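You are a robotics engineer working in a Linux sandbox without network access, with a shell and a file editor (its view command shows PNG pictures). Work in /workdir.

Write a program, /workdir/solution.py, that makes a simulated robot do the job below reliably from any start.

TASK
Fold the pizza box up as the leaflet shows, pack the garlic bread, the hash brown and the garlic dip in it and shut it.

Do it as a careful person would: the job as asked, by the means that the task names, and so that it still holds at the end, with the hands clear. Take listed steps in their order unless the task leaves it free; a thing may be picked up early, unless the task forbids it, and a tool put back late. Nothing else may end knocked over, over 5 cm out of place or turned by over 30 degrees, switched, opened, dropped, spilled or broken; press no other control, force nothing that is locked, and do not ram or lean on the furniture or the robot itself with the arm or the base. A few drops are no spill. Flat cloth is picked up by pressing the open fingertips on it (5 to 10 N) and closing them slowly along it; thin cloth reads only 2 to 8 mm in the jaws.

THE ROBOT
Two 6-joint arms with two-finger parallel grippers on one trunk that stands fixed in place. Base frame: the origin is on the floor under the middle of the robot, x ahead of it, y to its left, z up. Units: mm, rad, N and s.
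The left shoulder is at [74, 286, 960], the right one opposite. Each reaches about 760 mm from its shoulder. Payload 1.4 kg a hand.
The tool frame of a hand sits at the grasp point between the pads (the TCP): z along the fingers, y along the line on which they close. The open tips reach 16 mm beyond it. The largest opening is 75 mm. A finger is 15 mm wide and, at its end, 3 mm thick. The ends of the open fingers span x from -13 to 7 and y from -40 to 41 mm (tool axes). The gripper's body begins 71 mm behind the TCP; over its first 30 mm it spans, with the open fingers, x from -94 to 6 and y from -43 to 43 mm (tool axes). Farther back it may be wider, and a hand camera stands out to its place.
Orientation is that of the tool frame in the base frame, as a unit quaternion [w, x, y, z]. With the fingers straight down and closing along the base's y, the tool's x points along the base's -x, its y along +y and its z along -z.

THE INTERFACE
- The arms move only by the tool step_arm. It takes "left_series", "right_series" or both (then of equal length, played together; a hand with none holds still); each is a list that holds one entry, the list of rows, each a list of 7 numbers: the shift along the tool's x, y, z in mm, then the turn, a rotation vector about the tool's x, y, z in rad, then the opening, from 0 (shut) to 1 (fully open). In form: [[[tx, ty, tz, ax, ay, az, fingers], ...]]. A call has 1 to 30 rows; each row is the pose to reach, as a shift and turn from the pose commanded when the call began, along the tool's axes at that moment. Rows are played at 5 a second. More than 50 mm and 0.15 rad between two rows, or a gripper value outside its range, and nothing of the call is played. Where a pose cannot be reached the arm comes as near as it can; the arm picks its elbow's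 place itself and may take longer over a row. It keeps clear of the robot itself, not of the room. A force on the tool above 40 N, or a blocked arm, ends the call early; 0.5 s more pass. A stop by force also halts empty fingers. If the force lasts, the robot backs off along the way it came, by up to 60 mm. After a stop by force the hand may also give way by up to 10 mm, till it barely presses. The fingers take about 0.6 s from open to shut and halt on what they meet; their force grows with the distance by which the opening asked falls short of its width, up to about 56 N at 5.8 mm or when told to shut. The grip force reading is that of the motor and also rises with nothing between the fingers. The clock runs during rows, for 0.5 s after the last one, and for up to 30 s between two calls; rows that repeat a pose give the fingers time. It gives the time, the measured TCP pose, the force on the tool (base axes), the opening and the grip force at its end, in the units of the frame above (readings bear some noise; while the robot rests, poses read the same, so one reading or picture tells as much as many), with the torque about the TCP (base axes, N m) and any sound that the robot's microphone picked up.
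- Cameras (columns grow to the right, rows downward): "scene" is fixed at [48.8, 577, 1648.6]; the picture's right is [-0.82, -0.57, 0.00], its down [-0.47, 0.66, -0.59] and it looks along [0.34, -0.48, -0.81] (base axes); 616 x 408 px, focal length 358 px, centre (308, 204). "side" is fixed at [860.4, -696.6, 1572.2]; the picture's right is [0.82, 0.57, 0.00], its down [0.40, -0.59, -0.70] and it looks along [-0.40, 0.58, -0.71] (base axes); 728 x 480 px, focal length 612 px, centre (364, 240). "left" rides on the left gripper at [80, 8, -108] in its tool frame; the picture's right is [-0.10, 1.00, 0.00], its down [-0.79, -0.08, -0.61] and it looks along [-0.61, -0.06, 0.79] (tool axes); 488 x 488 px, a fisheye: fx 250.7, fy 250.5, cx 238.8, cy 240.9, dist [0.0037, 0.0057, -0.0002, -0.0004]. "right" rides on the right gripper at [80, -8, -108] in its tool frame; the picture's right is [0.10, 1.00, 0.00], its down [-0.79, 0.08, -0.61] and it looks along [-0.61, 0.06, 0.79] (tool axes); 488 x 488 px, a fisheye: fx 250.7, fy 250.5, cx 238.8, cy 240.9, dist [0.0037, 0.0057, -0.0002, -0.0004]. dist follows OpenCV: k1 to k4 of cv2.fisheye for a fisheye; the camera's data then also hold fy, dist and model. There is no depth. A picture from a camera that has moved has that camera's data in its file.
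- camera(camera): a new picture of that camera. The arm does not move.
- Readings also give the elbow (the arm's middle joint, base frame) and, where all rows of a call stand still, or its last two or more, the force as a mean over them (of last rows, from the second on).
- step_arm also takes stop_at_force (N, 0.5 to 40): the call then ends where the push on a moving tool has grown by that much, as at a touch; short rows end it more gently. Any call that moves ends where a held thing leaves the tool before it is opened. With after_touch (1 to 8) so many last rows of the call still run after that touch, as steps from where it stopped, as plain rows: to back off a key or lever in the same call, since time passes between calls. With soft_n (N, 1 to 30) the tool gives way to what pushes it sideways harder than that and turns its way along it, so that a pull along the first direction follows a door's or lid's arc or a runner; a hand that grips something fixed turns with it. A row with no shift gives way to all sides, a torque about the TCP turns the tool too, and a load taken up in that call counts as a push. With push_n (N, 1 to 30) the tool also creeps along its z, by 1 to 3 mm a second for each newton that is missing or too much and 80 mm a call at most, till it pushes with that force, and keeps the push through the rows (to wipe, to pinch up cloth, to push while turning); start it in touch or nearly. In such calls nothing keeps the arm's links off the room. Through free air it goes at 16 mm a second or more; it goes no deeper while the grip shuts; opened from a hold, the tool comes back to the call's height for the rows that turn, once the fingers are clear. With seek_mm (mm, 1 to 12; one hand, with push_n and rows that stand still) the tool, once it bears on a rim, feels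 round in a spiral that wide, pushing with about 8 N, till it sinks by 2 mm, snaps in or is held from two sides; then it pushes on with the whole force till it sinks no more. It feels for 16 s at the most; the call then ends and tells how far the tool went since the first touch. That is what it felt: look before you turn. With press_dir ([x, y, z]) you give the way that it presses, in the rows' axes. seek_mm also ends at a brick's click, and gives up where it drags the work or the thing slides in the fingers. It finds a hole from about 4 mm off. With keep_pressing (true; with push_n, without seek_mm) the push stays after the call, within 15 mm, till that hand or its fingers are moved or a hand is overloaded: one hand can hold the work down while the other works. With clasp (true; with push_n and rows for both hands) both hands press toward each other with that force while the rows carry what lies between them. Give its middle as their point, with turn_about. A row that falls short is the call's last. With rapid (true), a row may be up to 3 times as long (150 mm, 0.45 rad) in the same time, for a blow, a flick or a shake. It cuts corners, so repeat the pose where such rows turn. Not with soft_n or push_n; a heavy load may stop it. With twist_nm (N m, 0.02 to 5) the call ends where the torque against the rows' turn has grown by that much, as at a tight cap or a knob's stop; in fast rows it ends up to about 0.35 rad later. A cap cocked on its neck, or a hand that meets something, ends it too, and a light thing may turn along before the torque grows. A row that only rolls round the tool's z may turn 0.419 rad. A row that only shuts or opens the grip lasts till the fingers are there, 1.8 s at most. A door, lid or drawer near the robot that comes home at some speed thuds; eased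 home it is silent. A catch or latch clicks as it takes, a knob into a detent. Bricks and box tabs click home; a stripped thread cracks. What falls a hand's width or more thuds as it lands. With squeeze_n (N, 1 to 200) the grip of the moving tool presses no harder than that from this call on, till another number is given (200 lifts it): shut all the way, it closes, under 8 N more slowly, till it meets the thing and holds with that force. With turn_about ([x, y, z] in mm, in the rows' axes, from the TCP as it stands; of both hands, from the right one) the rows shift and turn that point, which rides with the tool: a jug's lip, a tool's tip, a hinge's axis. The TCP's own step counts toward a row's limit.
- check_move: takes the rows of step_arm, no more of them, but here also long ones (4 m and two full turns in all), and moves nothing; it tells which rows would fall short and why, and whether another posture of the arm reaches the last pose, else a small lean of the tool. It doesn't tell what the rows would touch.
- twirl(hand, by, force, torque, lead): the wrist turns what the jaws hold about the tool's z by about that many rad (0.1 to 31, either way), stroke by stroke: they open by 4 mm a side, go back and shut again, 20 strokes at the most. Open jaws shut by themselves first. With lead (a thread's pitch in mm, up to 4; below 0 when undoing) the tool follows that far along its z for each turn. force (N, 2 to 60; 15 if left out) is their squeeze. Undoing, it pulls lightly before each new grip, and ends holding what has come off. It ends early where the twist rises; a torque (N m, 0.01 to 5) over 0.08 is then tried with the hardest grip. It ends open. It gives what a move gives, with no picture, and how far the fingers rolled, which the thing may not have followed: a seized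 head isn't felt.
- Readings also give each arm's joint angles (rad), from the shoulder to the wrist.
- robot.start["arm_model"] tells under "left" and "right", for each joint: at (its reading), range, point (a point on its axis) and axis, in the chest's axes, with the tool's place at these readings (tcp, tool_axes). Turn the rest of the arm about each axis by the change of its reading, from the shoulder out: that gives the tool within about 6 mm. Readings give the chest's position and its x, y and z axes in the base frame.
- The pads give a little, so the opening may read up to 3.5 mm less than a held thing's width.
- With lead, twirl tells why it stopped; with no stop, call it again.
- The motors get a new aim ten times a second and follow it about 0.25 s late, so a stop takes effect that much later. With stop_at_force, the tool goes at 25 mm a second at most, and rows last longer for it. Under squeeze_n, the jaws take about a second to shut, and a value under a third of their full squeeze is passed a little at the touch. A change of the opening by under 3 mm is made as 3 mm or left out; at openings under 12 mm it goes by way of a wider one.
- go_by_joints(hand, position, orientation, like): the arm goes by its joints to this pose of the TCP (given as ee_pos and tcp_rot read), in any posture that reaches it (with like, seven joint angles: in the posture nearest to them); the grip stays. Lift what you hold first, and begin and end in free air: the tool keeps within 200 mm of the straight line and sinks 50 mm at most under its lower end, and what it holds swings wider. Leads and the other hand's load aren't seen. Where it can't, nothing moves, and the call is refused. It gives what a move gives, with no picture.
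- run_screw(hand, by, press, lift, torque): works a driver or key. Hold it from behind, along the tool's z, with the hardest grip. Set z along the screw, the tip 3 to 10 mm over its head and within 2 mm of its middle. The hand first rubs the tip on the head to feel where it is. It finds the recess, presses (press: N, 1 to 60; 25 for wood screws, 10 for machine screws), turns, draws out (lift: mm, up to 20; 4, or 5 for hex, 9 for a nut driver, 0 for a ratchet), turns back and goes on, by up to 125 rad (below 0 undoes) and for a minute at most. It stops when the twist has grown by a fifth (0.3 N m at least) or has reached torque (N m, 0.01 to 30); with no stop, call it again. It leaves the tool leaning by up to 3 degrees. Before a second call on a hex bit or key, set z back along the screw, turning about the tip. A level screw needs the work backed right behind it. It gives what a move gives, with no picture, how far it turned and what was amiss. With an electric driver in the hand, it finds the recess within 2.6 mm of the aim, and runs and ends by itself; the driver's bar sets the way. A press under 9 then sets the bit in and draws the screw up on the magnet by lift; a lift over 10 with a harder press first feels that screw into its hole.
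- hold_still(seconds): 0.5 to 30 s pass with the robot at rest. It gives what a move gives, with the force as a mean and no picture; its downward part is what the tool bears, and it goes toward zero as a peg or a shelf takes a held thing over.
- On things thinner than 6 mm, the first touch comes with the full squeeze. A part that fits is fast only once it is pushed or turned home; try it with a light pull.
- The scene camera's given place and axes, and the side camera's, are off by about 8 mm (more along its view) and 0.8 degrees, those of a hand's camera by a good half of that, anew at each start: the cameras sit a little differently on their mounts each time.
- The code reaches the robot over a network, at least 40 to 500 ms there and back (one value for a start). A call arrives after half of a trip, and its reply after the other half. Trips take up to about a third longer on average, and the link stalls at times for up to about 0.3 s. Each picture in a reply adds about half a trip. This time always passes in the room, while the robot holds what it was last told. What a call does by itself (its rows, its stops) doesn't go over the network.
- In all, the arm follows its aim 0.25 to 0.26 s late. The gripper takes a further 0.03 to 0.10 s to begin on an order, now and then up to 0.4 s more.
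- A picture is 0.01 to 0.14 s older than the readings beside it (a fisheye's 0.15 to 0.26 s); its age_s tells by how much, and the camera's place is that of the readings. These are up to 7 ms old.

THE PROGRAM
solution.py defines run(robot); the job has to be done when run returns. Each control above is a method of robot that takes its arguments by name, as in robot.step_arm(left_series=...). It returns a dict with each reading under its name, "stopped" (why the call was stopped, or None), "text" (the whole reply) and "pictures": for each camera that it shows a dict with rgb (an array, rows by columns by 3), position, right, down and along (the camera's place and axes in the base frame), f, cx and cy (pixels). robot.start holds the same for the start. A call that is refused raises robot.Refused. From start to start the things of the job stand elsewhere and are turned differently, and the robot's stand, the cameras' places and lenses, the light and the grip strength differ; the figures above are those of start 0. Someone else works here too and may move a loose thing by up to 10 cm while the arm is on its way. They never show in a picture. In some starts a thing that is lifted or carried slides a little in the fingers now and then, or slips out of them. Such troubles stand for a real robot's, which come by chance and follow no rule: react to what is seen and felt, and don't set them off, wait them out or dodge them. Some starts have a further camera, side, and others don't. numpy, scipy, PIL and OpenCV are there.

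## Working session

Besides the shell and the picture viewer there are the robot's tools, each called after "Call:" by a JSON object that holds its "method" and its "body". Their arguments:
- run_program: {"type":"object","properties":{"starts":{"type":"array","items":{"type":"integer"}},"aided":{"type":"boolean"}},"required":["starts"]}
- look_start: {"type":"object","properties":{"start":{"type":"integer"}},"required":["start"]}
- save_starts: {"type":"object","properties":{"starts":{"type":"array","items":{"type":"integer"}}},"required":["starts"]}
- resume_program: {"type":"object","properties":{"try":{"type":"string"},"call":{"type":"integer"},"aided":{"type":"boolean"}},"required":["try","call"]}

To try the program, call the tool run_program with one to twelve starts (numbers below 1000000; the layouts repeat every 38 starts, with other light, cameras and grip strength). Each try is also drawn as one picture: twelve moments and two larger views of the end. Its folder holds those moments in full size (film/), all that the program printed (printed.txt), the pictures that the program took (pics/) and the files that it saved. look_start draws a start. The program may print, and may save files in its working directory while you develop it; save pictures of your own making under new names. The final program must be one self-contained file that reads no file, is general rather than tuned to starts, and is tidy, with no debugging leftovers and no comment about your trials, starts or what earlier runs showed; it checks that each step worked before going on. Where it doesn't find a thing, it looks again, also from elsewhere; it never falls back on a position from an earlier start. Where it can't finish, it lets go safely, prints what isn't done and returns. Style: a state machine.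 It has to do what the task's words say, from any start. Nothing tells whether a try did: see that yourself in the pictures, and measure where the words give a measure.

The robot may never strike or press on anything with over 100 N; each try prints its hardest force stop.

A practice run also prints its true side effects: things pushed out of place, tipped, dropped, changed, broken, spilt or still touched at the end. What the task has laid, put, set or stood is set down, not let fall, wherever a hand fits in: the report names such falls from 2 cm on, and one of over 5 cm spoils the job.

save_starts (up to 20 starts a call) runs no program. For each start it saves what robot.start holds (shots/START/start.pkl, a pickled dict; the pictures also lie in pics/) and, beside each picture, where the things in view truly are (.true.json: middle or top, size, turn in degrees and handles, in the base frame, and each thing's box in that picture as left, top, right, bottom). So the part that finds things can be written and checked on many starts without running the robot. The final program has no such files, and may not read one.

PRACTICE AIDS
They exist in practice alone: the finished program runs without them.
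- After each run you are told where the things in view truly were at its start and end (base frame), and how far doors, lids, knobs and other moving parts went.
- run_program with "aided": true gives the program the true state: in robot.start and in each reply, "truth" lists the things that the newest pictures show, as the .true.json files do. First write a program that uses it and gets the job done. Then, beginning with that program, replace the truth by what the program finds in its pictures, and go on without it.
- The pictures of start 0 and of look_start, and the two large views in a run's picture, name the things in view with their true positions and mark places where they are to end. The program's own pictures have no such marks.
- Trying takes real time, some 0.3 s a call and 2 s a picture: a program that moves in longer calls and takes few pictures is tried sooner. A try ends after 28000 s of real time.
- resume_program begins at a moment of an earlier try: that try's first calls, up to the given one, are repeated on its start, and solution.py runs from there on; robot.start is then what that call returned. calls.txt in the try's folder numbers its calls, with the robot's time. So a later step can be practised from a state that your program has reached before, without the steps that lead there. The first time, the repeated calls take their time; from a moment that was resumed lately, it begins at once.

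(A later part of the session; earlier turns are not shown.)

```bash
cd /workdir; cat src/a_geometry.py src/b_box.py src/f_robot.py src/g_space.py src/h_moves.py
```

```text
import math

import cv2
import numpy as np
from scipy.linalg import block_diag
from scipy.ndimage import gaussian_filter, map_coordinates, maximum_filter1d
from scipy.optimize import least_squares
from scipy.spatial import ConvexHull
from scipy.spatial.transform import Rotation

X, Y, Z = np.eye(3)
HANDS = ('left', 'right')


# --------------------------------------------------------------------------
# Geometry (mm; poses are 4 x 4 matrices)
# --------------------------------------------------------------------------

def unit(v):
    v = np.asarray(v, float)
    return v / np.linalg.norm(v, axis=-1, keepdims=True)


def sind(degrees):
    return math.sin(math.radians(degrees))


def cosd(degrees):
    return math.cos(math.radians(degrees))


def rotation(vector):
    return cv2.Rodrigues(np.asarray(vector, float))[0]


def rotation_vector(matrix):
    return Rotation.from_matrix(matrix).as_rotvec()


def turn(axis, degrees):
    return rotation(unit(axis) * math.radians(degrees))


def pose(position=(0, 0, 0), axes=None):
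    result = np.eye(4)
    result[:3, 3] = position
    if axes is not None:
        result[:3, :3] = axes
    return result


def inverse(t):
    return pose(-t[:3, :3].T @ t[:3, 3], t[:3, :3].T)


def apply(t, points):
    return np.asarray(points, float) @ t[:3, :3].T + t[:3, 3]


def about(point, matrix):
    """The pose that turns space by `matrix` round `point`."""
    point = np.asarray(point, float)
    return pose(point - matrix @ point, matrix)


def tool_axes(along, camera_side):
    """Tool axes with the fingers pointing `along` and x (the camera) toward `camera_side`."""
    z = unit(along)
    x = unit(np.asarray(camera_side, float) - z * (z @ camera_side))
    return np.column_stack([x, np.cross(z, x), z])


def blend(a, b, share):
    """The pose that lies `share` of the way from a to b."""
    swing = rotation(rotation_vector(a[:3, :3].T @ b[:3, :3]) * share)
    return pose(a[:3, 3] + share * (b[:3, 3] - a[:3, 3]), a[:3, :3] @ swing)


def gap(a, b):
    """Distance (mm) and angle (rad) between two poses."""
    return (np.linalg.norm(a[:3, 3] - b[:3, 3]),
            np.linalg.norm(rotation_vector(a[:3, :3].T @ b[:3, :3])))


def heading(t):
    return math.degrees(math.atan2(t[1, 0], t[0, 0]))


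# --------------------------------------------------------------------------
# The box.  Its frame has the origin under the middle of the floor, u across
# the blank, v toward the lid and z up.  "-" and "+" name the sign of u.
# --------------------------------------------------------------------------

CARD = 3.0
SIDE_U, SIDE_EDGE_U, EAR_V = 101.5, 149.7, 103.2
FRONT_V, TOP_V, INNER_V, INNER_EDGE_V = -106.5, -154.5, -161.2, -207.0
BACK_V, LID_V, FLAP_V, FLAP_EDGE_V = 106.9, 154.7, 358.2, 398.5
WING_U, WING_EDGE_U = 97.2, 137.5
WALL = SIDE_EDGE_U - SIDE_U
SIGNS = {'-': -1, '+': 1}


class Panel:
    """One stiff piece of the blank: its parent, the crease to it, and its cut edges."""

    def __init__(self, parent, crease, cuts):
        self.parent = parent
        self.cuts = [np.array(cut, float) for cut in cuts]
        corners = np.vstack(self.cuts + ([crease] if crease else [])).astype(np.float32)
        self.hull = cv2.convexHull(corners)[:, 0].astype(float)
        self.middle = self.hull.mean(0)
        along = np.roll(self.hull, -1, 0) - self.hull
        self.normals = unit(np.column_stack([along[:, 1], -along[:, 0]]))
        self.offsets = (self.normals * self.hull).sum(1)
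        self.crease = None
        if crease:
            self.crease = np.array([[*end, CARD / 2] for end in crease])
            self.axis = unit(self.crease[1] - self.crease[0])
            if np.cross(self.axis, np.r_[self.middle, 0] - self.crease[0])[2] < 0:
                self.axis = -self.axis


def mirrored(points, sign):
    return [(sign * u, v) for u, v in points]


def both(points):
    return [mirrored(points, -1), mirrored(points, 1)]


def across(half, v):
    return [(-half, v), (half, v)]


def blank_panels():
    corners = [(SIDE_U, FRONT_V), (SIDE_U, -EAR_V)], [(SIDE_U, EAR_V), (SIDE_U, BACK_V)]
    tab = [(98.5, INNER_V), (96, INNER_EDGE_V), (74, INNER_EDGE_V), (72.5, -210.2),
           (40.5, -210.2), (39, INNER_EDGE_V), (0, INNER_EDGE_V)]
    panels = {
        'floor': Panel(None, None, both(corners[0]) + both(corners[1])),
        'front': Panel('floor', across(SIDE_U, FRONT_V), both([(103, FRONT_V), (103, TOP_V)])),
        'top': Panel('front', across(98.5, TOP_V), both([(98.5, TOP_V), (98.5, INNER_V)])),
        'inner': Panel('top', across(98.5, INNER_V), both(tab)),
        'back': Panel('floor', across(SIDE_U, BACK_V), both([(103, BACK_V), (103, LID_V)])),
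        'lid': Panel('back', across(WING_U, LID_V),
                     both([(WING_U, LID_V), (WING_U, 161)]) + both([(WING_U, 352), (WING_U, FLAP_V)])),
        'flap': Panel('lid', across(93, FLAP_V), both([(93, FLAP_V), (81.5, FLAP_EDGE_V), (0, FLAP_EDGE_V)])),
    }
    wing = [(WING_U, 161), (108, 165), (118, 173), (127, 185), (WING_EDGE_U, 205),
            (WING_EDGE_U, 337), (WING_U, 352)]
    for end, sign in SIGNS.items():
        panels['side' + end] = Panel('floor', mirrored([(SIDE_U, -EAR_V), (SIDE_U, EAR_V)], sign),
                                     [mirrored([(SIDE_EDGE_U, -EAR_V), (SIDE_EDGE_U, EAR_V)], sign)])
        for name, way, tip in (('front ear', -1, 162.7), ('back ear', 1, 158.3)):
            ear = [(105, way * EAR_V), (105, way * tip), (138.5, way * tip),
                   (148, way * (tip - 17)), (148, way * EAR_V)]
            panels[name + end] = Panel('side' + end, mirrored([ear[0], ear[-1]], sign), [mirrored(ear, sign)])
        panels['wing' + end] = Panel('lid', mirrored([wing[0], wing[-1]], sign), [mirrored(wing, sign)])
    return panels


PANELS = blank_panels()
SLOTS = both([(38, -97.8), (75, -97.8), (75, -102.2), (38, -102.2), (38, -97.8)])


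def panel_poses(folds):
    """For each panel, the pose that takes its flat place to its folded place."""
    poses = {}
    for name, panel in PANELS.items():
        if panel.parent is None:
            poses[name] = np.eye(4)
        else:
            poses[name] = poses[panel.parent] @ about(panel.crease[0], turn(panel.axis, folds.get(name, 0)))
    return poses


def first_hits(poses, eye, targets):
    """Where the lines from the eye to the targets meet each panel (0 eye, 1 target, inf never)."""
    hits = np.full((len(PANELS), len(targets)), np.inf)
    for row, (name, panel) in enumerate(PANELS.items()):
        back = inverse(poses[name])
        start = apply(back, eye)
        way = apply(back, targets) - start
        with np.errstate(divide='ignore', invalid='ignore'):
            for face in (0, CARD):
                share = (face - start[2]) / way[:, 2]
                spot = start[:2] + share[:, None] * way[:, :2]
                inside = (share > 0) & (spot @ panel.normals.T <= panel.offsets).all(1)
                hits[row] = np.where(inside, np.minimum(share, hits[row]), hits[row])
    return hits


def line_marks(spacing=7.0):
    """Points along all cut edges and creases: panel, is-crease, place, direction, outward normal."""
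    marks = []

    def add(name, a, b, is_crease, inside, outward=1):
        length = np.linalg.norm(b - a)
        along = (b - a) / length
        normal = np.array([along[1], -along[0]])
        normal *= outward * np.sign(normal @ (a - inside))
        count = int((length - 3) / spacing + 0.4)
        for k in range(count):
            place = a + along * (1.5 + (length - 3) * (k + 0.5) / count)
            marks.append((list(PANELS).index(name), is_crease, [*place, CARD / 2], [*along, 0], [*normal, 0]))

    for name, panel in PANELS.items():
        for cut in panel.cuts:
            for a, b in zip(cut, cut[1:]):
                add(name, a, b, False, panel.middle)
        if panel.crease is not None:
            add(name, panel.crease[0, :2], panel.crease[1, :2], True, panel.middle)
    return [np.array(column) for column in zip(*marks)]


MARK_PANEL, MARK_CREASE, MARK_PLACE, MARK_ALONG, MARK_OUT = line_marks()


# --------------------------------------------------------------------------
# Moving and looking
# --------------------------------------------------------------------------

class Failed(Exception):
    """A step did not work."""


def at_tip(point, axes, tip=TIP):
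    """The tool pose with these axes whose fingertip is at the point."""
    return pose(np.asarray(point, float) - axes @ tip, axes)


class Stop:
    """A true tool pose on a hand's way.

    The joints are soft, so the command leads by as much as makes the point `tip` exert the force `push`.
    The way there takes `rows` rows or more, of `pace` mm at most; it is straight, or a `swing` of the joints.
    """

    def __init__(self, tool, opening=None, push=(0, 0, 0), tip=TIP, rows=1, pace=46, swing=False):
        self.tool, self.opening, self.push, self.tip = tool, opening, np.asarray(push, float), tip
        self.rows, self.pace, self.swing = rows, pace, swing


def read_pose(reply, hand):
    w, x, y, z = reply[hand + '_tcp_rot']
    return pose(reply[hand + '_ee_pos'], Rotation.from_quat([x, y, z, w]).as_matrix())


class Body:
    """The robot, moved in true places by way of the belief."""

    def __init__(self, robot):
        self.robot, self.reply = robot, robot.start
        start = robot.start
        self.chains = {hand: Chain(start['arm_model'][hand], np.array(start['chest position'])) for hand in HANDS}
        self.belief = Belief(self.chains)
        self.commands = {hand: read_pose(start, hand) for hand in HANDS}
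        self.openings = {hand: start[hand + '_gripper_width'] for hand in HANDS}
        self.mounts = {hand: inverse(self.commands[hand]) @ Picture(start['pictures'][hand]).eye for hand in HANDS}

    def angles(self, hand):
        return np.array(self.reply[hand + '_joint angles'])[JOINTS]

    def width(self, hand):
        return self.reply[hand + '_gripper_width']

    def load(self, hand):
        return np.r_[self.reply[hand + '_force'], self.reply[hand + '_moment']]

    def tool(self, hand):
        return self.belief.truly(hand, self.angles(hand), self.load(hand)) @ read_pose(self.reply, hand)

    def tips(self, hand):
        """The two fingertips in the tool's frame."""
        return TIP + np.outer([-1, 1], Y) * finger_offset(self.width(hand))

    def touched(self, hand, heights):
        """Takes over that a fingertip rests on something; `heights` tells what lies under each."""
        above = apply(self.tool(hand), self.tips(hand))[:, 2] - heights
        k = above.argmin()
        if abs(above[k]) > 5:
            raise Failed(f'the {hand} hand does not rest where it should')
        self.belief.touched(hand, self.angles(hand), self.load(hand),
                            apply(read_pose(self.reply, hand), self.tips(hand)[k]), heights[k])
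        return above

    def play(self, hand, commands, openings, **options):
        """Sends commanded poses, one a row."""
        for first in range(0, len(commands), 30):
            part = slice(first, first + 30)
            steps = [inverse(self.commands[hand]) @ command for command in commands[part]]
            rows = [[*step[:3, 3].tolist(), *rotation_vector(step[:3, :3]).tolist(), float(np.clip(width / OPEN, 0, 1))]
                    for step, width in zip(steps, openings[part])]
            self.reply = self.robot.step_arm(**{hand + '_series': [rows]}, **options)
            self.commands[hand], self.openings[hand] = commands[part][-1], openings[part][-1]
            short = [line for line in self.reply['text'].split('\n') if 'out of reach' in line or 'would meet' in line]
            if self.reply['stopped'] or short:
                self.commands[hand] = read_pose(self.reply, hand)
                raise Failed(f'the {hand} arm stopped: {self.reply["stopped"] or short[0]}')

    def trace(self, hand, stops, **options):
        """Goes from one Stop to the next."""
        chain, commands, openings = self.chains[hand], [self.commands[hand]], [self.openings[hand]]
        for stop in stops:
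            load = np.r_[stop.push, np.cross(stop.tool[:3, :3] @ stop.tip, stop.push) / 1000]
            start, goal = commands[-1], self.belief.order(hand, stop.tool, load)
            way = chain.sweep(start, goal) if stop.swing else lambda share: blend(start, goal, share)
            fine = [way(share) for share in np.linspace(0, 1, 7)]
            longest = (np.array([gap(a, b) for a, b in zip(fine, fine[1:])]) / [stop.pace, 0.14]).max()
            count = max(stop.rows, math.ceil(6 * longest))
            commands += [way((k + 1) / count) for k in range(count)]
            openings += [openings[-1] if stop.opening is None else stop.opening] * count
        self.play(hand, commands[1:], openings[1:], **options)

    def picture(self, camera):
        picture = Picture(self.robot.camera(camera=camera)['pictures'][camera])
        if camera in HANDS:
            picture.angles = self.angles(camera)
        return picture

    def cover_hand(self, hand, picture):
        back = inverse(remounted(self.mounts[hand], self.belief.part(hand)))
        picture.hide([apply(back, hull) for hull in hand_hulls(self.width(hand))[:6]])


# --------------------------------------------------------------------------
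# Room for the hands.  Whatever stands above the table is a cloud of points.
# --------------------------------------------------------------------------

def lattice(xs, ys, zs):
    return np.stack(np.meshgrid(xs, ys, zs), -1).reshape(-1, 3).astype(float)


def post(x, y, radius, low, high):
    return np.array([(x + radius * cosd(a), y + radius * sind(a), z)
                     for a in range(0, 360, 30) for z in np.arange(low, high + 1, 20)])


TRUNK = np.vstack([lattice([172], np.arange(-425, 426, 12), [790, 825, 862]),
                   lattice(np.arange(60, 172, 20), np.arange(-425, 426, 25), [862]),
                   post(60, 300, 48, 860, 1000), post(60, -300, 48, 860, 1000)])


def panel_points(panel, spacing):
    ring = np.vstack([np.linspace(a, b, 1 + math.ceil(np.linalg.norm(b - a) / 5))[:-1]
                      for a, b in zip(panel.hull, np.roll(panel.hull, -1, 0))])
    low, high = panel.hull.min(0), panel.hull.max(0)
    inner = lattice(np.arange(low[0], high[0], spacing), np.arange(low[1], high[1], spacing), [0])[:, :2]
    inner = inner[(inner @ panel.normals.T < panel.offsets - 2).all(1)]
    return np.c_[np.vstack([ring, inner]), np.full(len(ring) + len(inner), CARD / 2)]


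PANEL_POINTS = {name: panel_points(panel, 14) for name, panel in PANELS.items()}


def box_cloud(box, folds, without=()):
    poses = panel_poses(folds)
    cloud = np.vstack([apply(box @ poses[name], PANEL_POINTS[name]) for name in PANELS if name not in without])
    return cloud[cloud[:, 2] > TABLE + CARD]


WRIST_HULL = post(-44, 0, 46, -285, -165)
FINGER_PLANES = [ConvexHull(hull).equations for hull in hand_hulls(0)[2:4]]
BODY_PLANES = [ConvexHull(hull).equations for hull in hand_hulls(0)[4:] + [WRIST_HULL]]
BODY_CORNERS = np.vstack(hand_hulls(0)[4:] + [WRIST_HULL])


def clearance(tool, width, cloud):
    """How far (mm, up to 40) a hand stays from the cloud, and its body from the table."""
    points = apply(inverse(tool), cloud)
    points = points[(np.abs(points - [0, 0, -135]) < [140, 105, 190]).all(1)]
    room = min(40.0, apply(tool, BODY_CORNERS)[:, 2].min() - TABLE - CARD)
    if len(points):
        folded = np.c_[points[:, 0], np.abs(points[:, 1]) - finger_offset(width), points[:, 2]]
        for planes, spots in [(p, folded) for p in FINGER_PLANES] + [(p, points) for p in BODY_PLANES]:
            room = min(room, (spots @ planes[:, :3].T + planes[:, 3]).max(1).min())
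    return room


# --------------------------------------------------------------------------
# Ways of bending a crease with one hand
# --------------------------------------------------------------------------

KEEPS, KEEPS_HELD, SETTING_TIME = 0.5, 0.59, 4.0        # the share of a bend that stays, and after so many s
JAW = 1 / (2 * finger_offset(1.0))                      # the opening read, for each mm between the pads
WIDEST = OPEN / JAW
FULL_PRESS = 27.0                                       # N; well under the force at which the arm stops


class Jaws:
    """A hand set across a crease: one fingertip, the anchor, stands on the flat card inside of it."""

    def __init__(self, box, name, along, flip):
        panel = PANELS[name]
        self.axis = box[:3, :3] @ panel.axis
        self.out = np.cross(Z, self.axis)
        self.axes = tool_axes(-Z, flip * self.axis)
        self.inner = -np.sign(self.axes[:, 1] @ self.out)
        self.corner = apply(box, panel.crease.mean(0)) + along * self.axis + CARD / 2 * Z

    def stop(self, roll, inset, between, lift=0.0, press=0.0, shove=0.0, **more):
        """Rolled inward round the anchor by `roll` degrees, with `between` mm from pad to pad."""
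        tip = TIP + self.inner * between / 2 * Y
        return Stop(at_tip(self.corner - inset * self.out + lift * Z, turn(self.axis, roll) @ self.axes, tip),
                    push=-press * Z - shove * self.out, tip=tip, **more)


class Stroke:
    """The anchor holds the card down, the other pad takes the panel's free edge, and the hand rolls.

    All hangs on friction, so the press is kept right step by step, and the squeeze is eased as the hand
    leans.  A steep panel slides up the pad and ends pinched by its faces.
    """

    def __init__(self, body, hand, jaws, length, angle):
        self.body, self.hand, self.jaws, self.angle = body, hand, jaws, angle
        span = length * cosd(angle) + CARD / 2 * sind(angle)
        self.inset = self.farthest = min(25.0, WIDEST - 6 - span)
        self.between = self.inset + span - 1
        self.flat = angle < 4.5
        self.order, self.press, self.shove = -3.5 if self.flat else -1.5 if angle < 12 else 0.0, 17.0, 0.0
        self.wanted = FULL_PRESS if angle < 18 else 22.0
        self.roll = 0.0

    def stop(self, **more):
        return self.jaws.stop(self.order, self.inset, self.between, 0, self.press, self.shove, **more)

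    def anchor_inset(self):
        anchor = apply(self.body.tool(self.hand), self.body.tips(self.hand)[int(self.jaws.inner > 0)])
        return (self.jaws.corner - anchor) @ self.jaws.out

    def go(self, stops, **options):
        """Moves, then feels how far the hand has rolled, where the anchor is, and how hard it presses."""
        body, hand = self.body, self.hand
        body.trace(hand, stops, **options)
        self.roll = math.degrees(math.asin(body.tool(hand)[:3, 2] @ self.jaws.out))
        self.between = body.width(hand) / JAW
        self.inset = np.clip(self.anchor_inset(), 0, self.farthest)
        self.press += 0.7 * np.clip(self.wanted - body.load(hand)[2], -12, 7)

    def gripping(self):
        return self.body.reply[self.hand + '_gripper_force'] > 2 and self.body.width(self.hand) > 1

    def take(self):
        """The pad is laid to the edge while the fingertips still slide; then the anchor is pressed down."""
        stop, order, inset, between = self.jaws.stop, self.order, self.inset, self.between
        wide = between + 7
        self.go([stop(order, inset, wide, 9, opening=wide * JAW), stop(order, inset, wide, 5),
                 stop(order, inset, wide, 0, 2, rows=2), stop(order, inset, between, 0, 2, opening=between * JAW, rows=2),
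                 self.stop(rows=3)], squeeze_n=self.squeeze())
        self.go([self.stop(rows=2), self.stop(opening=0, rows=2)])

    def squeeze(self):
        if self.flat and self.roll < 18:
            return 18
        if self.angle < 18:
            return np.interp(self.roll, [8, 16, 24], [14, 10, 7])
        return np.interp(self.roll, [8, 20], [10, 7])

    def roll_to(self, last):
        """Returns whether the edge is still held."""
        while self.gripping() and self.roll < last - 3 and self.order < last + 12:
            if self.roll > 0 and self.angle < 18:
                shoved = self.body.load(self.hand)[:3] @ self.jaws.out
                self.shove += np.clip(0.7 * (np.interp(self.roll, [15, 25], [7, 3]) - shoved), -3, 3)
            step = 5 if self.flat and self.roll < 18 else 8 if self.roll < 20 and self.angle < 18 else 15
            self.order += min(step, last - self.roll)
            self.go([self.stop()], squeeze_n=self.squeeze())
        return self.gripping()

    def pinch(self, last):
        """Returns whether the panel has come to lie between the pads."""
        self.order, self.inset, self.between = 0.0, 2, CARD
        self.go([self.stop(rows=9)], squeeze_n=32)
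        if not 1 < self.between < 8:
            return False
        self.order, self.wanted, self.press = last + 3, 12, self.press - 10
        self.go([self.stop()])
        self.order += np.clip(last - self.roll, -8, 8)
        return True

    def hold(self):
        self.go([self.stop(rows=2), self.stop(rows=round(5 * SETTING_TIME) - 5)])

    def release(self):
        stop, roll, inset = self.jaws.stop, self.roll, self.anchor_inset()
        wide = min(WIDEST, self.between + 45)
        self.body.trace(self.hand, [stop(roll, inset, wide, 2, 4, opening=wide * JAW, rows=2),
                                    stop(0.7 * roll, inset + 5, WIDEST, 9, opening=OPEN),
                                    stop(0, inset + 15, WIDEST, 12), stop(0, inset + 15, WIDEST, 72)])


def pinch_tool(box, folds, name, spot, inward, flip):
    """The tool pose with the fingertips on both faces of a panel, at its flat `spot`, pointing `inward`."""
    inward = unit([*inward, 0])
    flat = at_tip([*spot, CARD / 2], tool_axes(inward, flip * np.cross(Z, inward)))
    return box @ panel_poses(folds)[name] @ flat


def backed(tool, distance):
    return tool @ pose([0, 0, -distance])


def raised(tool, height):
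    return pose([0, 0, height]) @ tool
```

```bash
cd /workdir; cat dev/rig.py dev/x_common.py dev/lib.py dev/mk dev/e25.py dev/e26.py dev/reach.py; cat dev/fake.py dev/fake2.py
```

```text
# ---------------- dev rig ----------------
import pickle,os,time
np.set_printoptions(suppress=True,precision=1,linewidth=200)
TN={'left side':'side-','right side':'side+','left front ear':'front ear-','right front ear':'front ear+','left back ear':'back ear-','right back ear':'back ear+','front wall':'front','wall top':'top','inner wall':'inner','back wall':'back','lid':'lid','lid flap':'flap','left lid wing':'wing-','right lid wing':'wing+'}
class Spy:
    """wraps the robot: logs calls, keeps the truth"""
    def __init__(s,robot):
        s.r=robot; s.start=robot.start; s.Refused=robot.Refused; s.log=[]; s.truth={}; s.note(robot.start); s.n=0; s.body=None; s.snaps={}; s.marks={}
    def snap(s):
        d={k:v for k,v in vars(s.body).items() if k not in('robot','belief','chains','reply')}
        return pickle.dumps(dict(body=d,belief={k:v for k,v in vars(s.body.belief).items() if k!='chains'},reply={k:v for k,v in s.body.reply.items() if k not in('pictures','truth')},truth=s.truth,model=s.model))
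    def mark(s,name): s.snaps[s.n]=s.snap(); s.marks[name]=s.n; print(f'== {name} @{s.n} t={s.body.reply["t"]:.0f}')
    def note(s,r):
        for t in r.get('truth') or []: s.truth[t['name']]=t
    def __getattr__(s,name):
        def call(**kw):
            r=getattr(s.r,name)(**kw); s.note(r); s.n+=1
            e=dict(n=s.n,name=name,kw=kw,reply={k:v for k,v in r.items() if k not in('pictures','truth')},true=dict(s.truth))
            if s.body is not None and name=='camera':
                b=s.body; e.update(state=b.belief.state.copy(),cov=b.belief.covariance.astype(np.float32),folds=dict(b.belief.folds),last={k:v for k,v in b.reply.items() if k not in('pictures','truth')})
            if s.body is not None: e['cmd']=dict(s.body.commands)
            for l in r['text'].split('\n'):
                if any(w in l for w in('click','thud','crack','heard')): print('SOUND',l[:100])
            s.log.append(e); return r
        return call
    def folds(s): return {v:s.truth['pizza box '+k]['now'] for k,v in TN.items() if 'pizza box '+k in s.truth}
    def show(s,*names):
        t=s.truth.get('pizza box',{}); return ' '.join(f'{k}={v:.0f}' for k,v in s.folds().items() if (k in names if names else abs(v)>=1))+" box %.0f %.0f %.0f %s"%(*t.get('centre',[0,0])[:2],t.get('yaw',0),t.get('tilt') or '')
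    def save(s): s.snaps[s.n]=s.snap(); pickle.dump(dict(log=s.log,snaps=s.snaps,marks=s.marks,model=s.model),open('log.pkl','wb'))
def dev_look(b,h,loose={},say=True):
    p=b.picture(h); b.cover_hand(h,p); F=b.belief.fit(h,p,p.angles,loose)
    if F.share>0.4: b.belief.accept(F)
    if say or F.share<=0.4: print(' look',h,F.count,'%.2f %.1f'%(F.share,F.surprise),F.change[:3],{k:round(F.folds[k]) for k in loose})
    return F
def dev_calibrate(b,spy,hands=HANDS):
    t=spy.truth['pizza box']; b.belief.reset('box',[*t['centre'][:2],t['yaw']],np.diag([9,9,1.])); B=b.belief.box()
    park={'left':pose([250,480,960],tool_axes(-Z,-X)),'right':pose([250,-480,960],tool_axes(-Z,-X))}
    b.park=park
    for h in hands:
        foot=b.chains[h].points[0]
        for k,(p,roll,tilt,lean) in enumerate((((30,0,130),0,15,0),((0,-60,110),70,10,15),((0,60,110),-70,10,-15),((90,0,90),0,30,0))):
            p=apply(B,p); out=unit((p-foot)*[1,1,0]); R=tool_axes(turn(np.cross(out,Z),tilt)@turn(out,lean)@-Z,turn(Z,roll)@-out)
            if b.chains[h].slack([at_tip(p,R)])[0]<0.02: print('skip',h,k); continue
            b.trace(h,[Stop(at_tip(p,R),swing=True),Stop(at_tip(p,R))])
            if k==0:
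                r=fit_mount(b.picture(h),b.mounts[h]); b.belief.reset(h,*r)
            dev_look(b,h,say=False)
    print('box',b.belief.part('box'),spy.show())
def run(robot):
    spy=Spy(robot)
    if 'RESUME' in globals():
        import base64,zlib
        d=pickle.loads(zlib.decompress(base64.b64decode(RESUME[1]))); spy.n=RESUME[0]; spy.truth={**d['truth'],**spy.truth}; spy.model=d['model']
        b=Body.__new__(Body); vars(b).update(d['body']); b.robot=spy; b.reply=d['reply']
        b.chains={h:Chain(spy.model[h],np.array([0,0,960.])) for h in HANDS}; b.belief=Belief(b.chains); vars(b.belief).update(d['belief'])
    else: b=Body(spy); spy.model=robot.start['arm_model']
    spy.body=b
    try: experiment(b,spy)
    except Failed as e: print('FAILED',e)
    finally: spy.save()
def cloud(b,without=()):
    T=b.robot.truth; P=[apply(pose(T[n]['centre'],turn(Z,T[n]['yaw'])),lattice(*[np.linspace(-a/2,a/2,6) for a in T[n]['size']])) for n in('garlic bread','hash brown','garlic dip') if n in T]
    return np.vstack([TRUNK,box_cloud(b.belief.box(),b.belief.folds,without)]+P)
def travel(b,h,goal,opening=OPEN):
    now=b.tool(h); C=cloud(b); ch=b.chains[h]
    for top in np.arange(max(now[2,3],goal[2,3]),1100,30):
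        a,c=raised(now,top-now[2,3]),raised(goal,top-goal[2,3]); way=ch.sweep(a,c)
        if min(clearance(way(s),opening,C) for s in np.linspace(0.05,.95,12))>10: break
    else: raise Failed('no way')
    b.trace(h,[Stop(a)]*int(top>now[2,3]+3)+[Stop(c,opening,swing=True),Stop(goal)])
def rate(b,h,tools,widths,C):
    s=b.chains[h].slack(np.array(tools)).min()
    return min(s*100,min(clearance(t,w,C) for t,w in zip(tools,np.broadcast_to(widths,len(tools)))))
def sync(b,spy,h='left'):
    b.belief.folds.update(spy.folds()); t=spy.truth['pizza box']; b.belief.reset('box',[*t['centre'][:2],t['yaw']],np.diag([9,9,1.])); F=dev_look(b,h,say=False)
    t=spy.truth['pizza box']; e=b.belief.part('box')-[*t['centre'][:2],t['yaw']]
    if abs(e).max()>3: print('(boxerr',e,')',end='')
    if abs(e).max()>5: b.belief.reset('box',[*t['centre'][:2],t['yaw']],np.diag([1,1,.2]))
import glob,json,pickle,sys,time
for f in sorted(glob.glob('/workdir/src/*.py')): exec(compile(open(f).read(),f,'exec'))
np.set_printoptions(suppress=True,precision=1,linewidth=200)
def load(f):
    d=json.load(open(f[:-3]+'json')); d['rgb']=cv2.imread(f)[...,::-1]; return Picture(d)
def overlay(pic,eye,folds,s=2,gain=1.0,extra=None):
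    I=cv2.resize((255*(pic.rgb[...,::-1]/255)**(1/gain)).astype(np.uint8),None,fx=s,fy=s,interpolation=cv2.INTER_CUBIC)
    L=Lines(pic,eye,folds)
    for p,k in zip(L.pixels,L.kinds): cv2.circle(I,tuple(int(v) for v in ((p+.5)*s-.5)*8),8,[(0,0,255),(0,255,0),(255,0,0)][k],-1,cv2.LINE_AA,3)
    for c in cv2.findContours(cv2.resize(pic.usable,None,fx=s,fy=s),cv2.RETR_LIST,cv2.CHAIN_APPROX_NONE)[0]: cv2.polylines(I,[c],True,(0,255,255),1)
    return I
def grid(ims,cols):
    w=max(i.shape[1] for i in ims);h=max(i.shape[0] for i in ims); M=np.zeros((h*((len(ims)+cols-1)//cols),w*cols,3),np.uint8)
    for k,i in enumerate(ims): M[(k//cols)*h:(k//cols)*h+i.shape[0],(k%cols)*w:(k%cols)*w+i.shape[1]]=i
    return M
def topview(pic,eye,u0,v0,w,h,s,z=3):
    u,v=np.meshgrid(np.arange(int(w*s))/s+u0,np.arange(int(h*s))/s+v0)
    q=pic.project(apply(inverse(eye),np.stack([u,v,0*u+z],-1))).astype(np.float32)
    return cv2.remap(pic.rgb[...,::-1].copy(),q[...,0],q[...,1],cv2.INTER_CUBIC),pic.sees(q)
exec(open('/workdir/dev/rig.py').read())
def true_box(truth):
    """box pose averaged over the flat panels' centres"""
    t={x['name']:x for x in truth}; b=t['pizza box']
    return pose([*b['centre'][:2],740],turn(Z,b['yaw']))
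#!/bin/bash
# dev/mk exp.py [run mark]
cat /workdir/src/*.py /workdir/dev/rig.py /workdir/dev/x_common.py /workdir/dev/x_new.py "$1" > /workdir/solution.py
if [ -n "$2" ]; then python3 - "$2" "$3" >> /workdir/solution.py <<'P'
import sys,pickle,base64,zlib,glob
D=pickle.load(open(glob.glob(f'/workdir/runs/{sys.argv[1]}*/log.pkl')[0],'rb')); n=int(sys.argv[2])
print('RESUME=',(n,base64.b64encode(zlib.compress(D['snaps'][n]))))
P
fi
def experiment(b,spy):
    dev_calibrate(b,spy,['left']); spy.mark('cal')
    do_drag(b,spy,'left',(355,300,0)); spy.mark('drag')
    fold_side(b,spy,'left','+')
    fold_side(b,spy,'left','-')
    for e in('front ear+','front ear-','back ear+','back ear-'): ear(b,spy,e)
    spy.mark('ears')
    park(b,'left'); calibrate_right(b,spy); park(b,'right'); spy.mark('calr')
    do_carry(b,spy,"left","side-",0,(385,245,-8))
    do_front_up(b,spy); park(b,'right'); spy.mark('front')
    do_hook(b,spy); spy.mark('hook')
    do_carry(b,spy,"left","side-",0,(378,165,-5)); spy.mark("carry")
    do_roll(b,spy); spy.mark('roll')
def experiment(b,spy):
    T=spy.truth
    def put(x,y,a): T['pizza box']['centre'][:2]=x,y; T['pizza box']['yaw']=a; b.belief.reset('box',[x,y,a],np.eye(3))
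    def fold(**k):
        for n,v in k.items(): T['pizza box '+{v_:k_ for k_,v_ in TN.items()}[n]]['now']=v; b.belief.folds[n]=v
    dev_calibrate(b,spy,['left'])
    put(355,300,-5); fold(**{'front ear+':20,'side+':28}); fold_side(b,spy,'left','+'); fold(**{'front ear+':0,'side+':87}); put(415,330,0)
    fold(**{'front ear-':20,'side-':28}); fold_side(b,spy,'left','-'); fold(**{'front ear-':0,'side-':87}); put(385,255,-4)
    for e in('front ear+','front ear-','back ear+','back ear-'): ear(b,spy,e); fold(**{e:75})
    put(378,165,-5); fold(front=40,inner=72); do_roll(b,spy)
import sys,pickle
exec(open('/workdir/dev/lib.py').read()); exec(open('/workdir/dev/x_common.py').read()); exec(open('/workdir/dev/x_new.py').read())
st=pickle.load(open('/workdir/shots/0/start.pkl','rb')); CH={h:Chain(st['arm_model'][h],np.array([0,0,960.])) for h in HANDS}
def table(name,h,fn,xs=range(320,461,20),ys=range(60,361,30),yaw=0,opts=(1,-1)):
    print(name,h,'yaw',yaw,' y:',*['%4d'%y for y in ys])
    for x in xs:
        row=[]
        for y in ys:
            B=pose([x,y,740],turn(Z,yaw)); row.append(max(min(min(CH[h].slack(np.array(T)).min()*100,min(clearance(t,20,TRUNK) for t in T)),40) for T in [fn(B,f) for f in opts]))
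        print(' '*(len(name)+len(h)+6),x,'  ',*['%4d'%v if v>0 else '   .' for v in row])
"""dry run of an experiment: a robot that just follows its rows"""
import pickle,sys,json,glob,numpy as np
g={}; exec(compile(open('/workdir/solution.py').read(),'solution.py','exec'),g); globals().update(g)
class Fake:
    class Refused(Exception): pass
    def __init__(s,n):
        s.start=pickle.load(open(f'/workdir/shots/{n}/start.pkl','rb')); L=pickle.load(open('/workdir/dev/layouts.pkl','rb'))[n]
        for k in TN: L.setdefault('pizza box '+k,dict(name='pizza box '+k,now=0.))
        s.start['truth']=list(L.values()); s.r=dict(s.start); s.ch={h:Chain(s.start['arm_model'][h],np.array(s.start['chest position'])) for h in HANDS}
    def step_arm(s,**kw):
        for h in HANDS:
            if h+'_series' in kw:
                rows=np.array(kw[h+'_series'][0]); json.dumps(kw); T0=read_pose(s.r,h); Ts=[T0]+[T0@pose(r[:3],rotation(r[3:6])) for r in rows]
                assert len(rows)<=30 and all(gap(a,b)[0]<=50 and gap(a,b)[1]<=.15 for a,b in zip(Ts,Ts[1:])),'row too long'
                if s.ch[h].slack(np.array(Ts)).min()<-0.05: print('LIMIT',s.ch[h].slack(np.array(Ts)).min())
                T=Ts[-1]; q=Rotation.from_matrix(T[:3,:3]).as_quat(); a=s.ch[h].solve([T])[0]
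                s.r.update({h+'_ee_pos':T[:3,3],h+'_tcp_rot':[q[3],*q[:3]],h+'_gripper_width':rows[-1,6]*75,h+'_joint angles':np.insert(a,2,0),'t':s.r['t']+.2*len(rows)+.8})
        return dict(s.r)
    def hold_still(s,seconds): s.r['t']+=seconds; return dict(s.r)
    def camera(s,camera): s.r['t']+=.6; return dict(s.r)
class F: share=1
g['Body'].touched=lambda *a:0
g['dev_look']=lambda *a,**k:F; g['fit_mount']=lambda *a:(np.zeros(6),np.eye(6))
import os; os.chdir('/tmp'); g['run'](Fake(int(sys.argv[1])))
"""dry run of a resumed experiment"""
import pickle,sys,json,glob,numpy as np,base64,zlib
src=open('/workdir/dev/fake.py').read().split("import os; os.chdir")[0]; exec(src)
d=pickle.loads(zlib.decompress(base64.b64decode(RESUME[1])))
fk=Fake(0); fk.r=dict(d['reply']); fk.r['truth']=list(d['truth'].values()); fk.start=dict(fk.r); fk.r['pictures']=pickle.load(open('/workdir/shots/0/start.pkl','rb'))['pictures']
fk.ch={h:Chain(d['model'][h],np.array([0,0,960.])) for h in HANDS}
for h in HANDS:
    T=d['body']['commands'][h]; q=Rotation.from_matrix(T[:3,:3]).as_quat(); fk.r.update({h+'_ee_pos':T[:3,3],h+'_tcp_rot':[q[3],*q[:3]]})
for a in sys.argv[1:]:
    k,v=a.split('='); T={t['name']:t for t in fk.r['truth']}
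    if k=='box': v=[float(x) for x in v.split(',')]; T['pizza box']['centre'][:2]=v[:2]; T['pizza box']['yaw']=v[2]
    else: T['pizza box '+{v_:k_ for k_,v_ in TN.items()}[k.replace('_',' ')]]['now']=float(v)
import os; os.chdir('/tmp'); g['run'](fk)
```

View /workdir/start0/pics/000_scene.png

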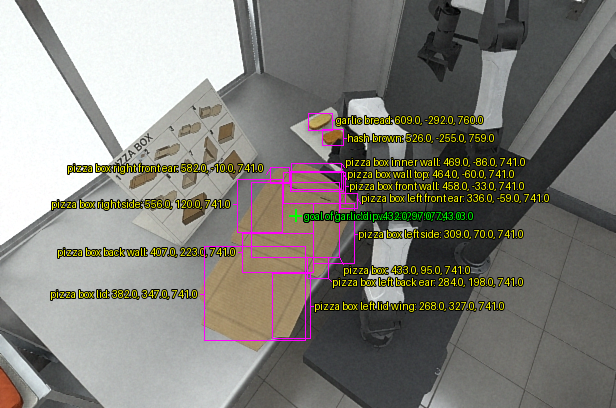

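```bash
cd /workdir; cat src/d_arm.py src/e_belief.py
```

```text
# --------------------------------------------------------------------------
# The arms
# --------------------------------------------------------------------------

JOINTS = [0, 1, 3, 4, 5, 6]
OPEN = 75.0
TIP = np.array([2.0, 0, 16.0])
MOTOR_STIFFNESS = np.array([230, 330, 450, 12, 12, 11.0])        # N m a rad, seen in the readings
GEAR_GIVE = np.radians([0.04, 0.04, 0.02, 0.53, 0.7, 0.5])        # rad a N m, not seen in them


class Chain:
    """An arm's six joints: a swivel, three pitch joints, and two that cross in the wrist."""

    def __init__(self, model, chest):
        self.home = np.array(model['at'])[JOINTS]
        self.limits = np.array(model['range'])[JOINTS]
        self.points = np.array(model['point'])[JOINTS] + chest
        self.axes = unit(np.array(model['axis'])[JOINTS])
        self.tool = pose(np.array(model['tcp']) + chest,
                         Rotation.from_matrix(np.array(model['tool_axes']).T).as_matrix())
        wrist = self.points[5] + self.axes[5] * (self.axes[5] @ (self.points[4] - self.points[5]))
        self.wrist = apply(inverse(self.tool), wrist)
        self.shoulder = np.linalg.norm((self.points[1] - self.points[0])[:2]), self.points[1, 2]
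        self.links = np.linalg.norm(np.diff([*self.points[1:4], wrist], axis=0), axis=1)
        angles = self.shape(self.tool[None])[0][0]
        self.signs = np.sign([self.shape(self.forward(self.home + 0.05 * e)[None])[0][0][k] - angles[k]
                              for k, e in enumerate(np.eye(6))])
        self.zero = self.home - self.signs * angles

    def unfold(self, angles):
        """The tool's pose, and each joint's point and axis."""
        link, points, axes = np.eye(4), [], []
        for point, axis, change in zip(self.points, self.axes, angles - self.home):
            points.append(apply(link, point))
            axes.append(link[:3, :3] @ axis)
            link = link @ about(point, rotation(axis * change))
        return link @ self.tool, np.array(points), np.array(axes)

    def forward(self, angles):
        return self.unfold(angles)[0]

    def shape(self, tools):
        """For many tool poses: the joints' plain angles, and shoulder, elbow, neck and wrist."""
        wrist = tools[:, :3, :3] @ self.wrist + tools[:, :3, 3]
        foot = self.points[0] * [1, 1, 0]
        out = unit((wrist - foot) * [1, 1, 0])
        side = np.cross(Z, out)
        along, camera = tools[:, :3, 2], tools[:, :3, 0]
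        pitch = np.arctan2((along * out).sum(1), -along[:, 2])
        yaw = np.arcsin((along * side).sum(1).clip(-1, 1))
        ahead = np.cos(pitch)[:, None] * out + np.sin(pitch)[:, None] * Z
        roll = np.arctan2((np.cross(ahead, along) * camera).sum(1), -(ahead * camera).sum(1))
        neck = wrist + self.links[2] * np.cross(ahead, side)
        shoulder = foot + self.shoulder[0] * out + self.shoulder[1] * Z
        reach, rise = ((neck - shoulder) * out).sum(1), neck[:, 2] - shoulder[:, 2]
        upper, fore = self.links[:2]
        bend = np.arccos(((reach ** 2 + rise ** 2 - upper ** 2 - fore ** 2) / (2 * upper * fore)).clip(-1, 1))
        lift = np.arctan2(rise, reach) + np.arctan2(fore * np.sin(bend), upper + fore * np.cos(bend))
        elbow = shoulder + upper * (np.cos(lift)[:, None] * out + np.sin(lift)[:, None] * Z)
        angles = np.column_stack([np.arctan2(out[:, 1], out[:, 0]), lift, bend, pitch - lift + bend, yaw, roll])
        return angles, np.stack([shoulder, elbow, neck, wrist], 1)

    def solve(self, tools):
        """The joint angles for many tool poses."""
        return self.zero + self.signs * self.shape(np.asarray(tools))[0]

    def sweep(self, start, goal):
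        """The tool's pose at each share of a way on which all joints turn evenly."""
        a, b = self.solve([start, goal])
        return lambda share: self.forward(a + share * (b - a))

    def slack(self, tools):
        """How far (rad) the joints stay from their limits and the elbow from being straight."""
        angles = self.solve(tools)
        return np.minimum(angles - self.limits[:, 0] - [0, 0, 0.3, 0, 0.3, 0],
                          self.limits[:, 1] - angles - [0, 0, 0.22, 0, 0.3, 0]).min(1)

    def torques(self, angles, load):
        """On each joint (N m): from the arm's weight, and from a load (force, moment round the TCP)."""
        tool, points, axes = self.unfold(angles)
        middles = [(points[1] + points[2]) / 2, (points[2] + points[3]) / 2, (points[3] + points[4]) / 2,
                   points[5], apply(tool, [-42, 0, -95])]
        weights = np.triu(np.ones((6, 5)), -1) * [12.8, 9.8, 4.4, 3.9, 6.9]
        levers = (weights[..., None] * (np.array(middles)[None] - points[:, None])).sum(1)
        return ((np.cross(levers, -Z) * axes).sum(1) / 1000,
                ((np.cross(tool[:3, 3] - points, load[:3]) / 1000 + load[3:]) * axes).sum(1))


FINGER_PROFILE = [(16, -8, 2.0), (0, -23, 4.6), (-11, -30, 6.5), (-30, -46, 14.5), (-50, -80, 23), (-66, -92, 25)]


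def finger_offset(width):
    return 0.515 * width


def hand_hulls(width):
    """Convex pieces of a hand in its tool frame: two fingers, the rail, the motor, the camera's rod."""
    hulls = []
    for sign in (-1, 1):
        finger = np.array([(x, sign * (finger_offset(width) + y), z) for z, back, thick in FINGER_PROFILE
                           for x in (6.0, back) for y in (0, thick)])
        hulls += [finger[:12], finger[8:]]
    for xs, ys, zs in (((-94, 8), (-46, 46), (-92, -62)), ((-76, -12), (-32, 32), (-165, -92)),
                       ((-12, 98), (-18, 18), (-124, -92))):
        hulls.append(np.array([(x, y, z) for x in xs for y in ys for z in zs], float))
    return hulls


def finger_outline():
    """Points on the open fingers' outline as their camera sees it: place, direction, outside, weight."""
    marks = []
    edges = [((6, 1.76, 16), (6, 6.5, -11), Y, 8, 1), ((6, 6.5, -11), (6, 22.6, -50), Y, 10, 1),
             ((6, 0, 16), (6, 1.76, 16), Z, 1, 4),
             ((-10.1, 0, 16), (-23.2, 0, 0), -Y, 6, 1), ((-23.2, 0, 0), (-42.2, 0, -30), -Y, 8, 1)]
    for flip in ([1, -1, 1], [1, 1, 1]):
        for a, b, outside, count, weight in edges:
            a, b = (np.array([a, b]) + finger_offset(OPEN) * Y) * flip
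            marks += [(a + (b - a) * (k + 1) / (count + 1), unit(b - a), outside * flip, weight)
                      for k in range(count)]
    return [np.array(column) for column in zip(*marks)]


def remounted(mount, change):
    return mount @ pose(change[:3], rotation(np.radians(change[3:])))


def fit_mount(picture, mount):
    """How a hand's camera sits off its given place, from the open fingers: change, covariance, or None."""
    places, along, outside, weights = finger_outline()
    spread = np.array([5, 5, 5, 0.3, 0.3, 0.3])

    def pixels(change, points=places):
        return picture.project(apply(inverse(remounted(mount, change)), points))

    change = np.zeros(6)
    normals = unit(pixels(change, places + along) - pixels(change))[:, ::-1] * [1, -1]
    normals *= np.sign((normals * (pixels(change, places + outside) - pixels(change))).sum(1))[:, None]
    rise = np.dstack(np.gradient(gaussian_filter(picture.light, 1.0))[::-1])
    tries = np.mgrid[-15:16, -15:16, -18:19:3].reshape(3, -1).T
    spots = np.rint(picture.project(apply(inverse(mount), places) - tries[:, None])).astype(int)
    change[:3] = tries[((rise[spots[..., 1], spots[..., 0]] * normals).sum(2).clip(0, 0.15) @ weights).argmax()]
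    grey = gaussian_filter(picture.rgb.mean(2), 0.6)
    for reach in (3, 2, 1.5):
        shifts = np.arange(-reach - 1, reach + 1.01, 0.25)
        values = picture.read(grey, pixels(change)[:, None] + shifts[:, None] * normals[:, None])
        steps = values[:, 8:] - values[:, :-8]
        peaks = np.maximum(steps - 0.6 * steps.max(1, keepdims=True), 0) + 1e-9
        found = pixels(change) + (peaks @ shifts[4:-4] / peaks.sum(1))[:, None] * normals
        trust = np.sqrt(weights) * (steps.max(1) > 8) / 0.4
        fit = least_squares(lambda x: np.r_[((pixels(x) - found) * normals).sum(1) * trust, x / spread],
                            change, loss='soft_l1')
        change = fit.x
    if np.mean((np.abs(fit.fun[:-6]) < 2) & (trust > 0)) < 0.75:
        return None
    return change, np.linalg.inv(fit.jac.T @ fit.jac) + np.diag([0.4, 0.1, 1.0, 0, 0, 0])


# --------------------------------------------------------------------------
# What is known: the box's place and folds, and the errors of arms and cameras
# --------------------------------------------------------------------------

TABLE = 740.0
NO_LOAD = np.zeros(6)


class Belief:
    """A Kalman filter.  The table's top is the reference; all else is measured against the box on it."""

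    ARM = [8, 8, 8, 1, 1, 1.5, 1, 1, 2.5, 2.5, 2.5]        # the foot's shift and tilt, the joints' offsets
    MOUNT = [5, 5, 5, 0.3, 0.3, 0.3]
    FIXED = [10, 10, 14, 0.8, 0.8, 0.8]
    SPREADS = {'box': [0, 0, 0], 'left arm': ARM, 'right arm': ARM, 'left': MOUNT, 'right': MOUNT,
               'scene': FIXED, 'side': FIXED}
    NOISE = np.diag(np.square([0.6, 0.6, 0.6, 0.12, 0.12, 0.12]))

    def __init__(self, chains):
        self.chains = chains
        ends = np.cumsum([len(spread) for spread in self.SPREADS.values()])
        self.parts = {name: slice(end - len(spread), end) for (name, spread), end in zip(self.SPREADS.items(), ends)}
        self.state = np.zeros(ends[-1])
        self.covariance = np.diag(np.concatenate(list(self.SPREADS.values())) ** 2)
        self.folds = dict.fromkeys(list(PANELS)[1:], 0.0)

    def part(self, name, state=None):
        return (self.state if state is None else state)[self.parts[name]]

    def reset(self, name, values, covariance):
        part = self.parts[name]
        self.state[part] = values
        self.covariance[part, :] = self.covariance[:, part] = 0
        self.covariance[part, part] = covariance

    def loosen(self, name, spread):
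        part = self.parts[name]
        self.covariance[part, part] += np.diag(np.square(spread, dtype=float))

    def box(self, state=None):
        x, y, yaw = self.part('box', state)
        return pose([x, y, TABLE], turn(Z, yaw))

    def foot(self, hand, state=None):
        errors = self.part(hand + ' arm', state)
        return shifted(np.eye(4), np.r_[errors[:5], 0], self.chains[hand].points[0])

    def joint_errors(self, hand, angles, load, state=None):
        sag = GEAR_GIVE * sum(self.chains[hand].torques(angles, load))
        return np.radians(self.part(hand + ' arm', state)[5:]) + sag

    def truly(self, hand, angles, load=NO_LOAD, state=None):
        """The pose that takes what is read at these joint angles to where it truly is."""
        chain = self.chains[hand]
        bent = chain.forward(angles + self.joint_errors(hand, angles, load, state))
        return self.foot(hand, state) @ bent @ inverse(chain.forward(angles))

    def order(self, hand, tool, push=NO_LOAD):
        """The pose to command, so that the tool is truly at `tool` while it exerts the load `push`."""
        chain = self.chains[hand]
        angles = chain.solve([inverse(self.foot(hand)) @ tool])[0]
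        give = chain.torques(angles, push)[1] / MOTOR_STIFFNESS
        return chain.forward(angles - self.joint_errors(hand, angles, -push) + give)

    def eye(self, camera, picture, angles=None, state=None):
        """Where the camera was, in the box's frame."""
        eye = remounted(picture.eye, self.part(camera, state))
        if camera in HANDS:
            eye = self.truly(camera, angles, state=state) @ eye
        return inverse(self.box(state)) @ eye

    def slopes(self, measure, names):
        slopes = np.zeros((len(measure(self.state)), len(self.state)))
        for name in names:
            for k in range(self.parts[name].start, self.parts[name].stop):
                slopes[:, k] = (measure(self.state + 0.01 * np.eye(len(self.state))[k]) - measure(self.state)) / 0.01
        return slopes

    def fit(self, camera, picture, angles, loose, panels=None):
        """Fits the box to a picture; `accept` then takes the result over."""
        eye = self.eye(camera, picture, angles)
        slopes = self.slopes(lambda state: shift_between(eye, self.eye(camera, picture, angles, state), eye[:3, 3]),
                             ['box', camera] + [camera + ' arm'] * (camera in HANDS))
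        spread = slopes @ self.covariance @ slopes.T + self.NOISE
        picture.card_warmth = card_warmth(picture, eye, self.folds)
        fit = Fit(picture, eye, spread, self.folds, loose, panels)
        fit.gain = self.covariance @ slopes.T @ np.linalg.inv(spread)
        fit.learnt = spread - fit.covariance[:6, :6]
        fit.surprise = math.sqrt(fit.change[:6] @ np.linalg.solve(spread, fit.change[:6]))
        return fit

    def accept(self, fit):
        self.state += fit.gain @ fit.change[:6]
        self.covariance -= fit.gain @ fit.learnt @ fit.gain.T
        self.covariance = (self.covariance + self.covariance.T) / 2
        self.folds = fit.folds

    def touched(self, hand, angles, load, place, height):
        """Takes over that the point of the hand that is read to be at `place` is truly at this height."""
        def measure(state):
            return apply(self.truly(hand, angles, load, state), place)[2:]
        self.loosen(hand + ' arm', [0, 0, 0.4] + [0] * 8)
        slopes = self.slopes(measure, [hand + ' arm'])
        gain = self.covariance @ slopes.T / (slopes @ self.covariance @ slopes.T + 0.2 ** 2)
        self.state += gain @ (height - measure(self.state))
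        self.covariance -= gain @ slopes @ self.covariance
```

```bash
cd /workdir; ls runs | tail -20; ls runs/041_start17* runs/040_start35* runs/040_start35*/pics | head -80; cat dev/calls.py; cat dev/mont.py
```

```text
028_start73
029_start35
029_start73
030_start17
030_start35
031_start35
032_start35
033_start35
034_start35
035_start35
036_start35
037_start35
038_start35
039_start17
039_start35
040_start35
041_start17
041_start35
042_start17
042_start35
runs/040_start35:
calls.txt
film
film.png
log.pkl
pics
printed.txt
solution.py

runs/040_start35/pics:
162_left.json
162_left.png
167_left.json
167_left.png
169_left.json
169_left.png
172_left.json
172_left.png
177_right.json
177_right.png
179_right.json
179_right.png
181_right.json
181_right.png

runs/041_start17:
calls.txt
film
film.png
log.pkl
pics
printed.txt
solution.py
import sys
exec(open('/workdir/dev/lib.py').read())
D=pickle.load(open(glob.glob(f'/workdir/runs/{sys.argv[1]}*/log.pkl')[0],'rb')); a,z=int(sys.argv[2]),int(sys.argv[3]); h=sys.argv[4] if len(sys.argv)>4 else 'left'; names=sys.argv[5:]
snap=pickle.loads(D['snaps'][min([k for k in D['snaps'] if k>=z] or [max(D['snaps'])])])
ch={k:Chain(D['model'][k],np.array([0,0,960.])) for k in HANDS}; bel=Belief(ch); vars(bel).update(snap['belief']); NT={v:'pizza box '+k for k,v in TN.items()}
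f=lambda v:','.join('%.0f'%x for x in v)
for e in D['log']:
    if a<=e['n']<=z and e['name']!='camera' and (h+'_series' in e['kw'] or e['name']!='step_arm'):
        r=e['reply']; ang=np.array(r[h+'_joint angles'])[JOINTS]; ld=np.r_[r[h+'_force'],r[h+'_moment']]
        T=bel.truly(h,ang,ld)@read_pose(r,h); t=e.get('true',{}).get('pizza box'); B=pose([*t['centre'][:2],740],turn(Z,t['yaw'])) if t else bel.box(); T=inverse(B)@T; w=r[h+'_gripper_width']
        print(e['n'],f(apply(T,TIP+Y*finger_offset(w))),'/',f(apply(T,TIP-Y*finger_offset(w))),'z',f(np.degrees(np.arcsin(T[:2,2]))),'w%.0f g%.0f'%(w,r[h+'_gripper_force']),'F',f(ld[:3]@B[:3,:3]),'box',t and f([*t['centre'][:2],t['yaw']]),f([e['true'][NT[n]]['now'] for n in names]),'STOP'*bool(r['stopped']))
import sys,glob
from PIL import Image, ImageDraw
def mont(files,out,cols=3,scale=1.0,gain=1.0,crop=None):
    ims=[Image.open(f).convert('RGB') for f in files]
    if crop: ims=[i.crop(crop) for i in ims]
    if gain!=1: ims=[i.point(lambda v:int(255*(v/255)**(1/gain))) for i in ims]
    ims=[i.resize((int(i.width*scale),int(i.height*scale)),Image.LANCZOS) for i in ims]
    w=max(i.width for i in ims);h=max(i.height for i in ims)
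    M=Image.new('RGB',(w*min(cols,len(ims)),h*((len(ims)+cols-1)//cols)))
    for k,(i,f) in enumerate(zip(ims,files)):
        ImageDraw.Draw(i).text((3,3),f.split('/')[-1],fill='red'); M.paste(i,((k%cols)*w,(k//cols)*h))
    M.save(out)
if __name__=='__main__':
    import argparse
    a=argparse.ArgumentParser(); a.add_argument('files',nargs='+'); a.add_argument('-o',default='view/a.png'); a.add_argument('-c',type=int,default=3); a.add_argument('-s',type=float,default=1); a.add_argument('-g',type=float,default=1); a.add_argument('--crop',type=int,nargs=4)
    a=a.parse_args(); mont(a.files,a.o,a.c,a.s,a.g,a.crop)
```

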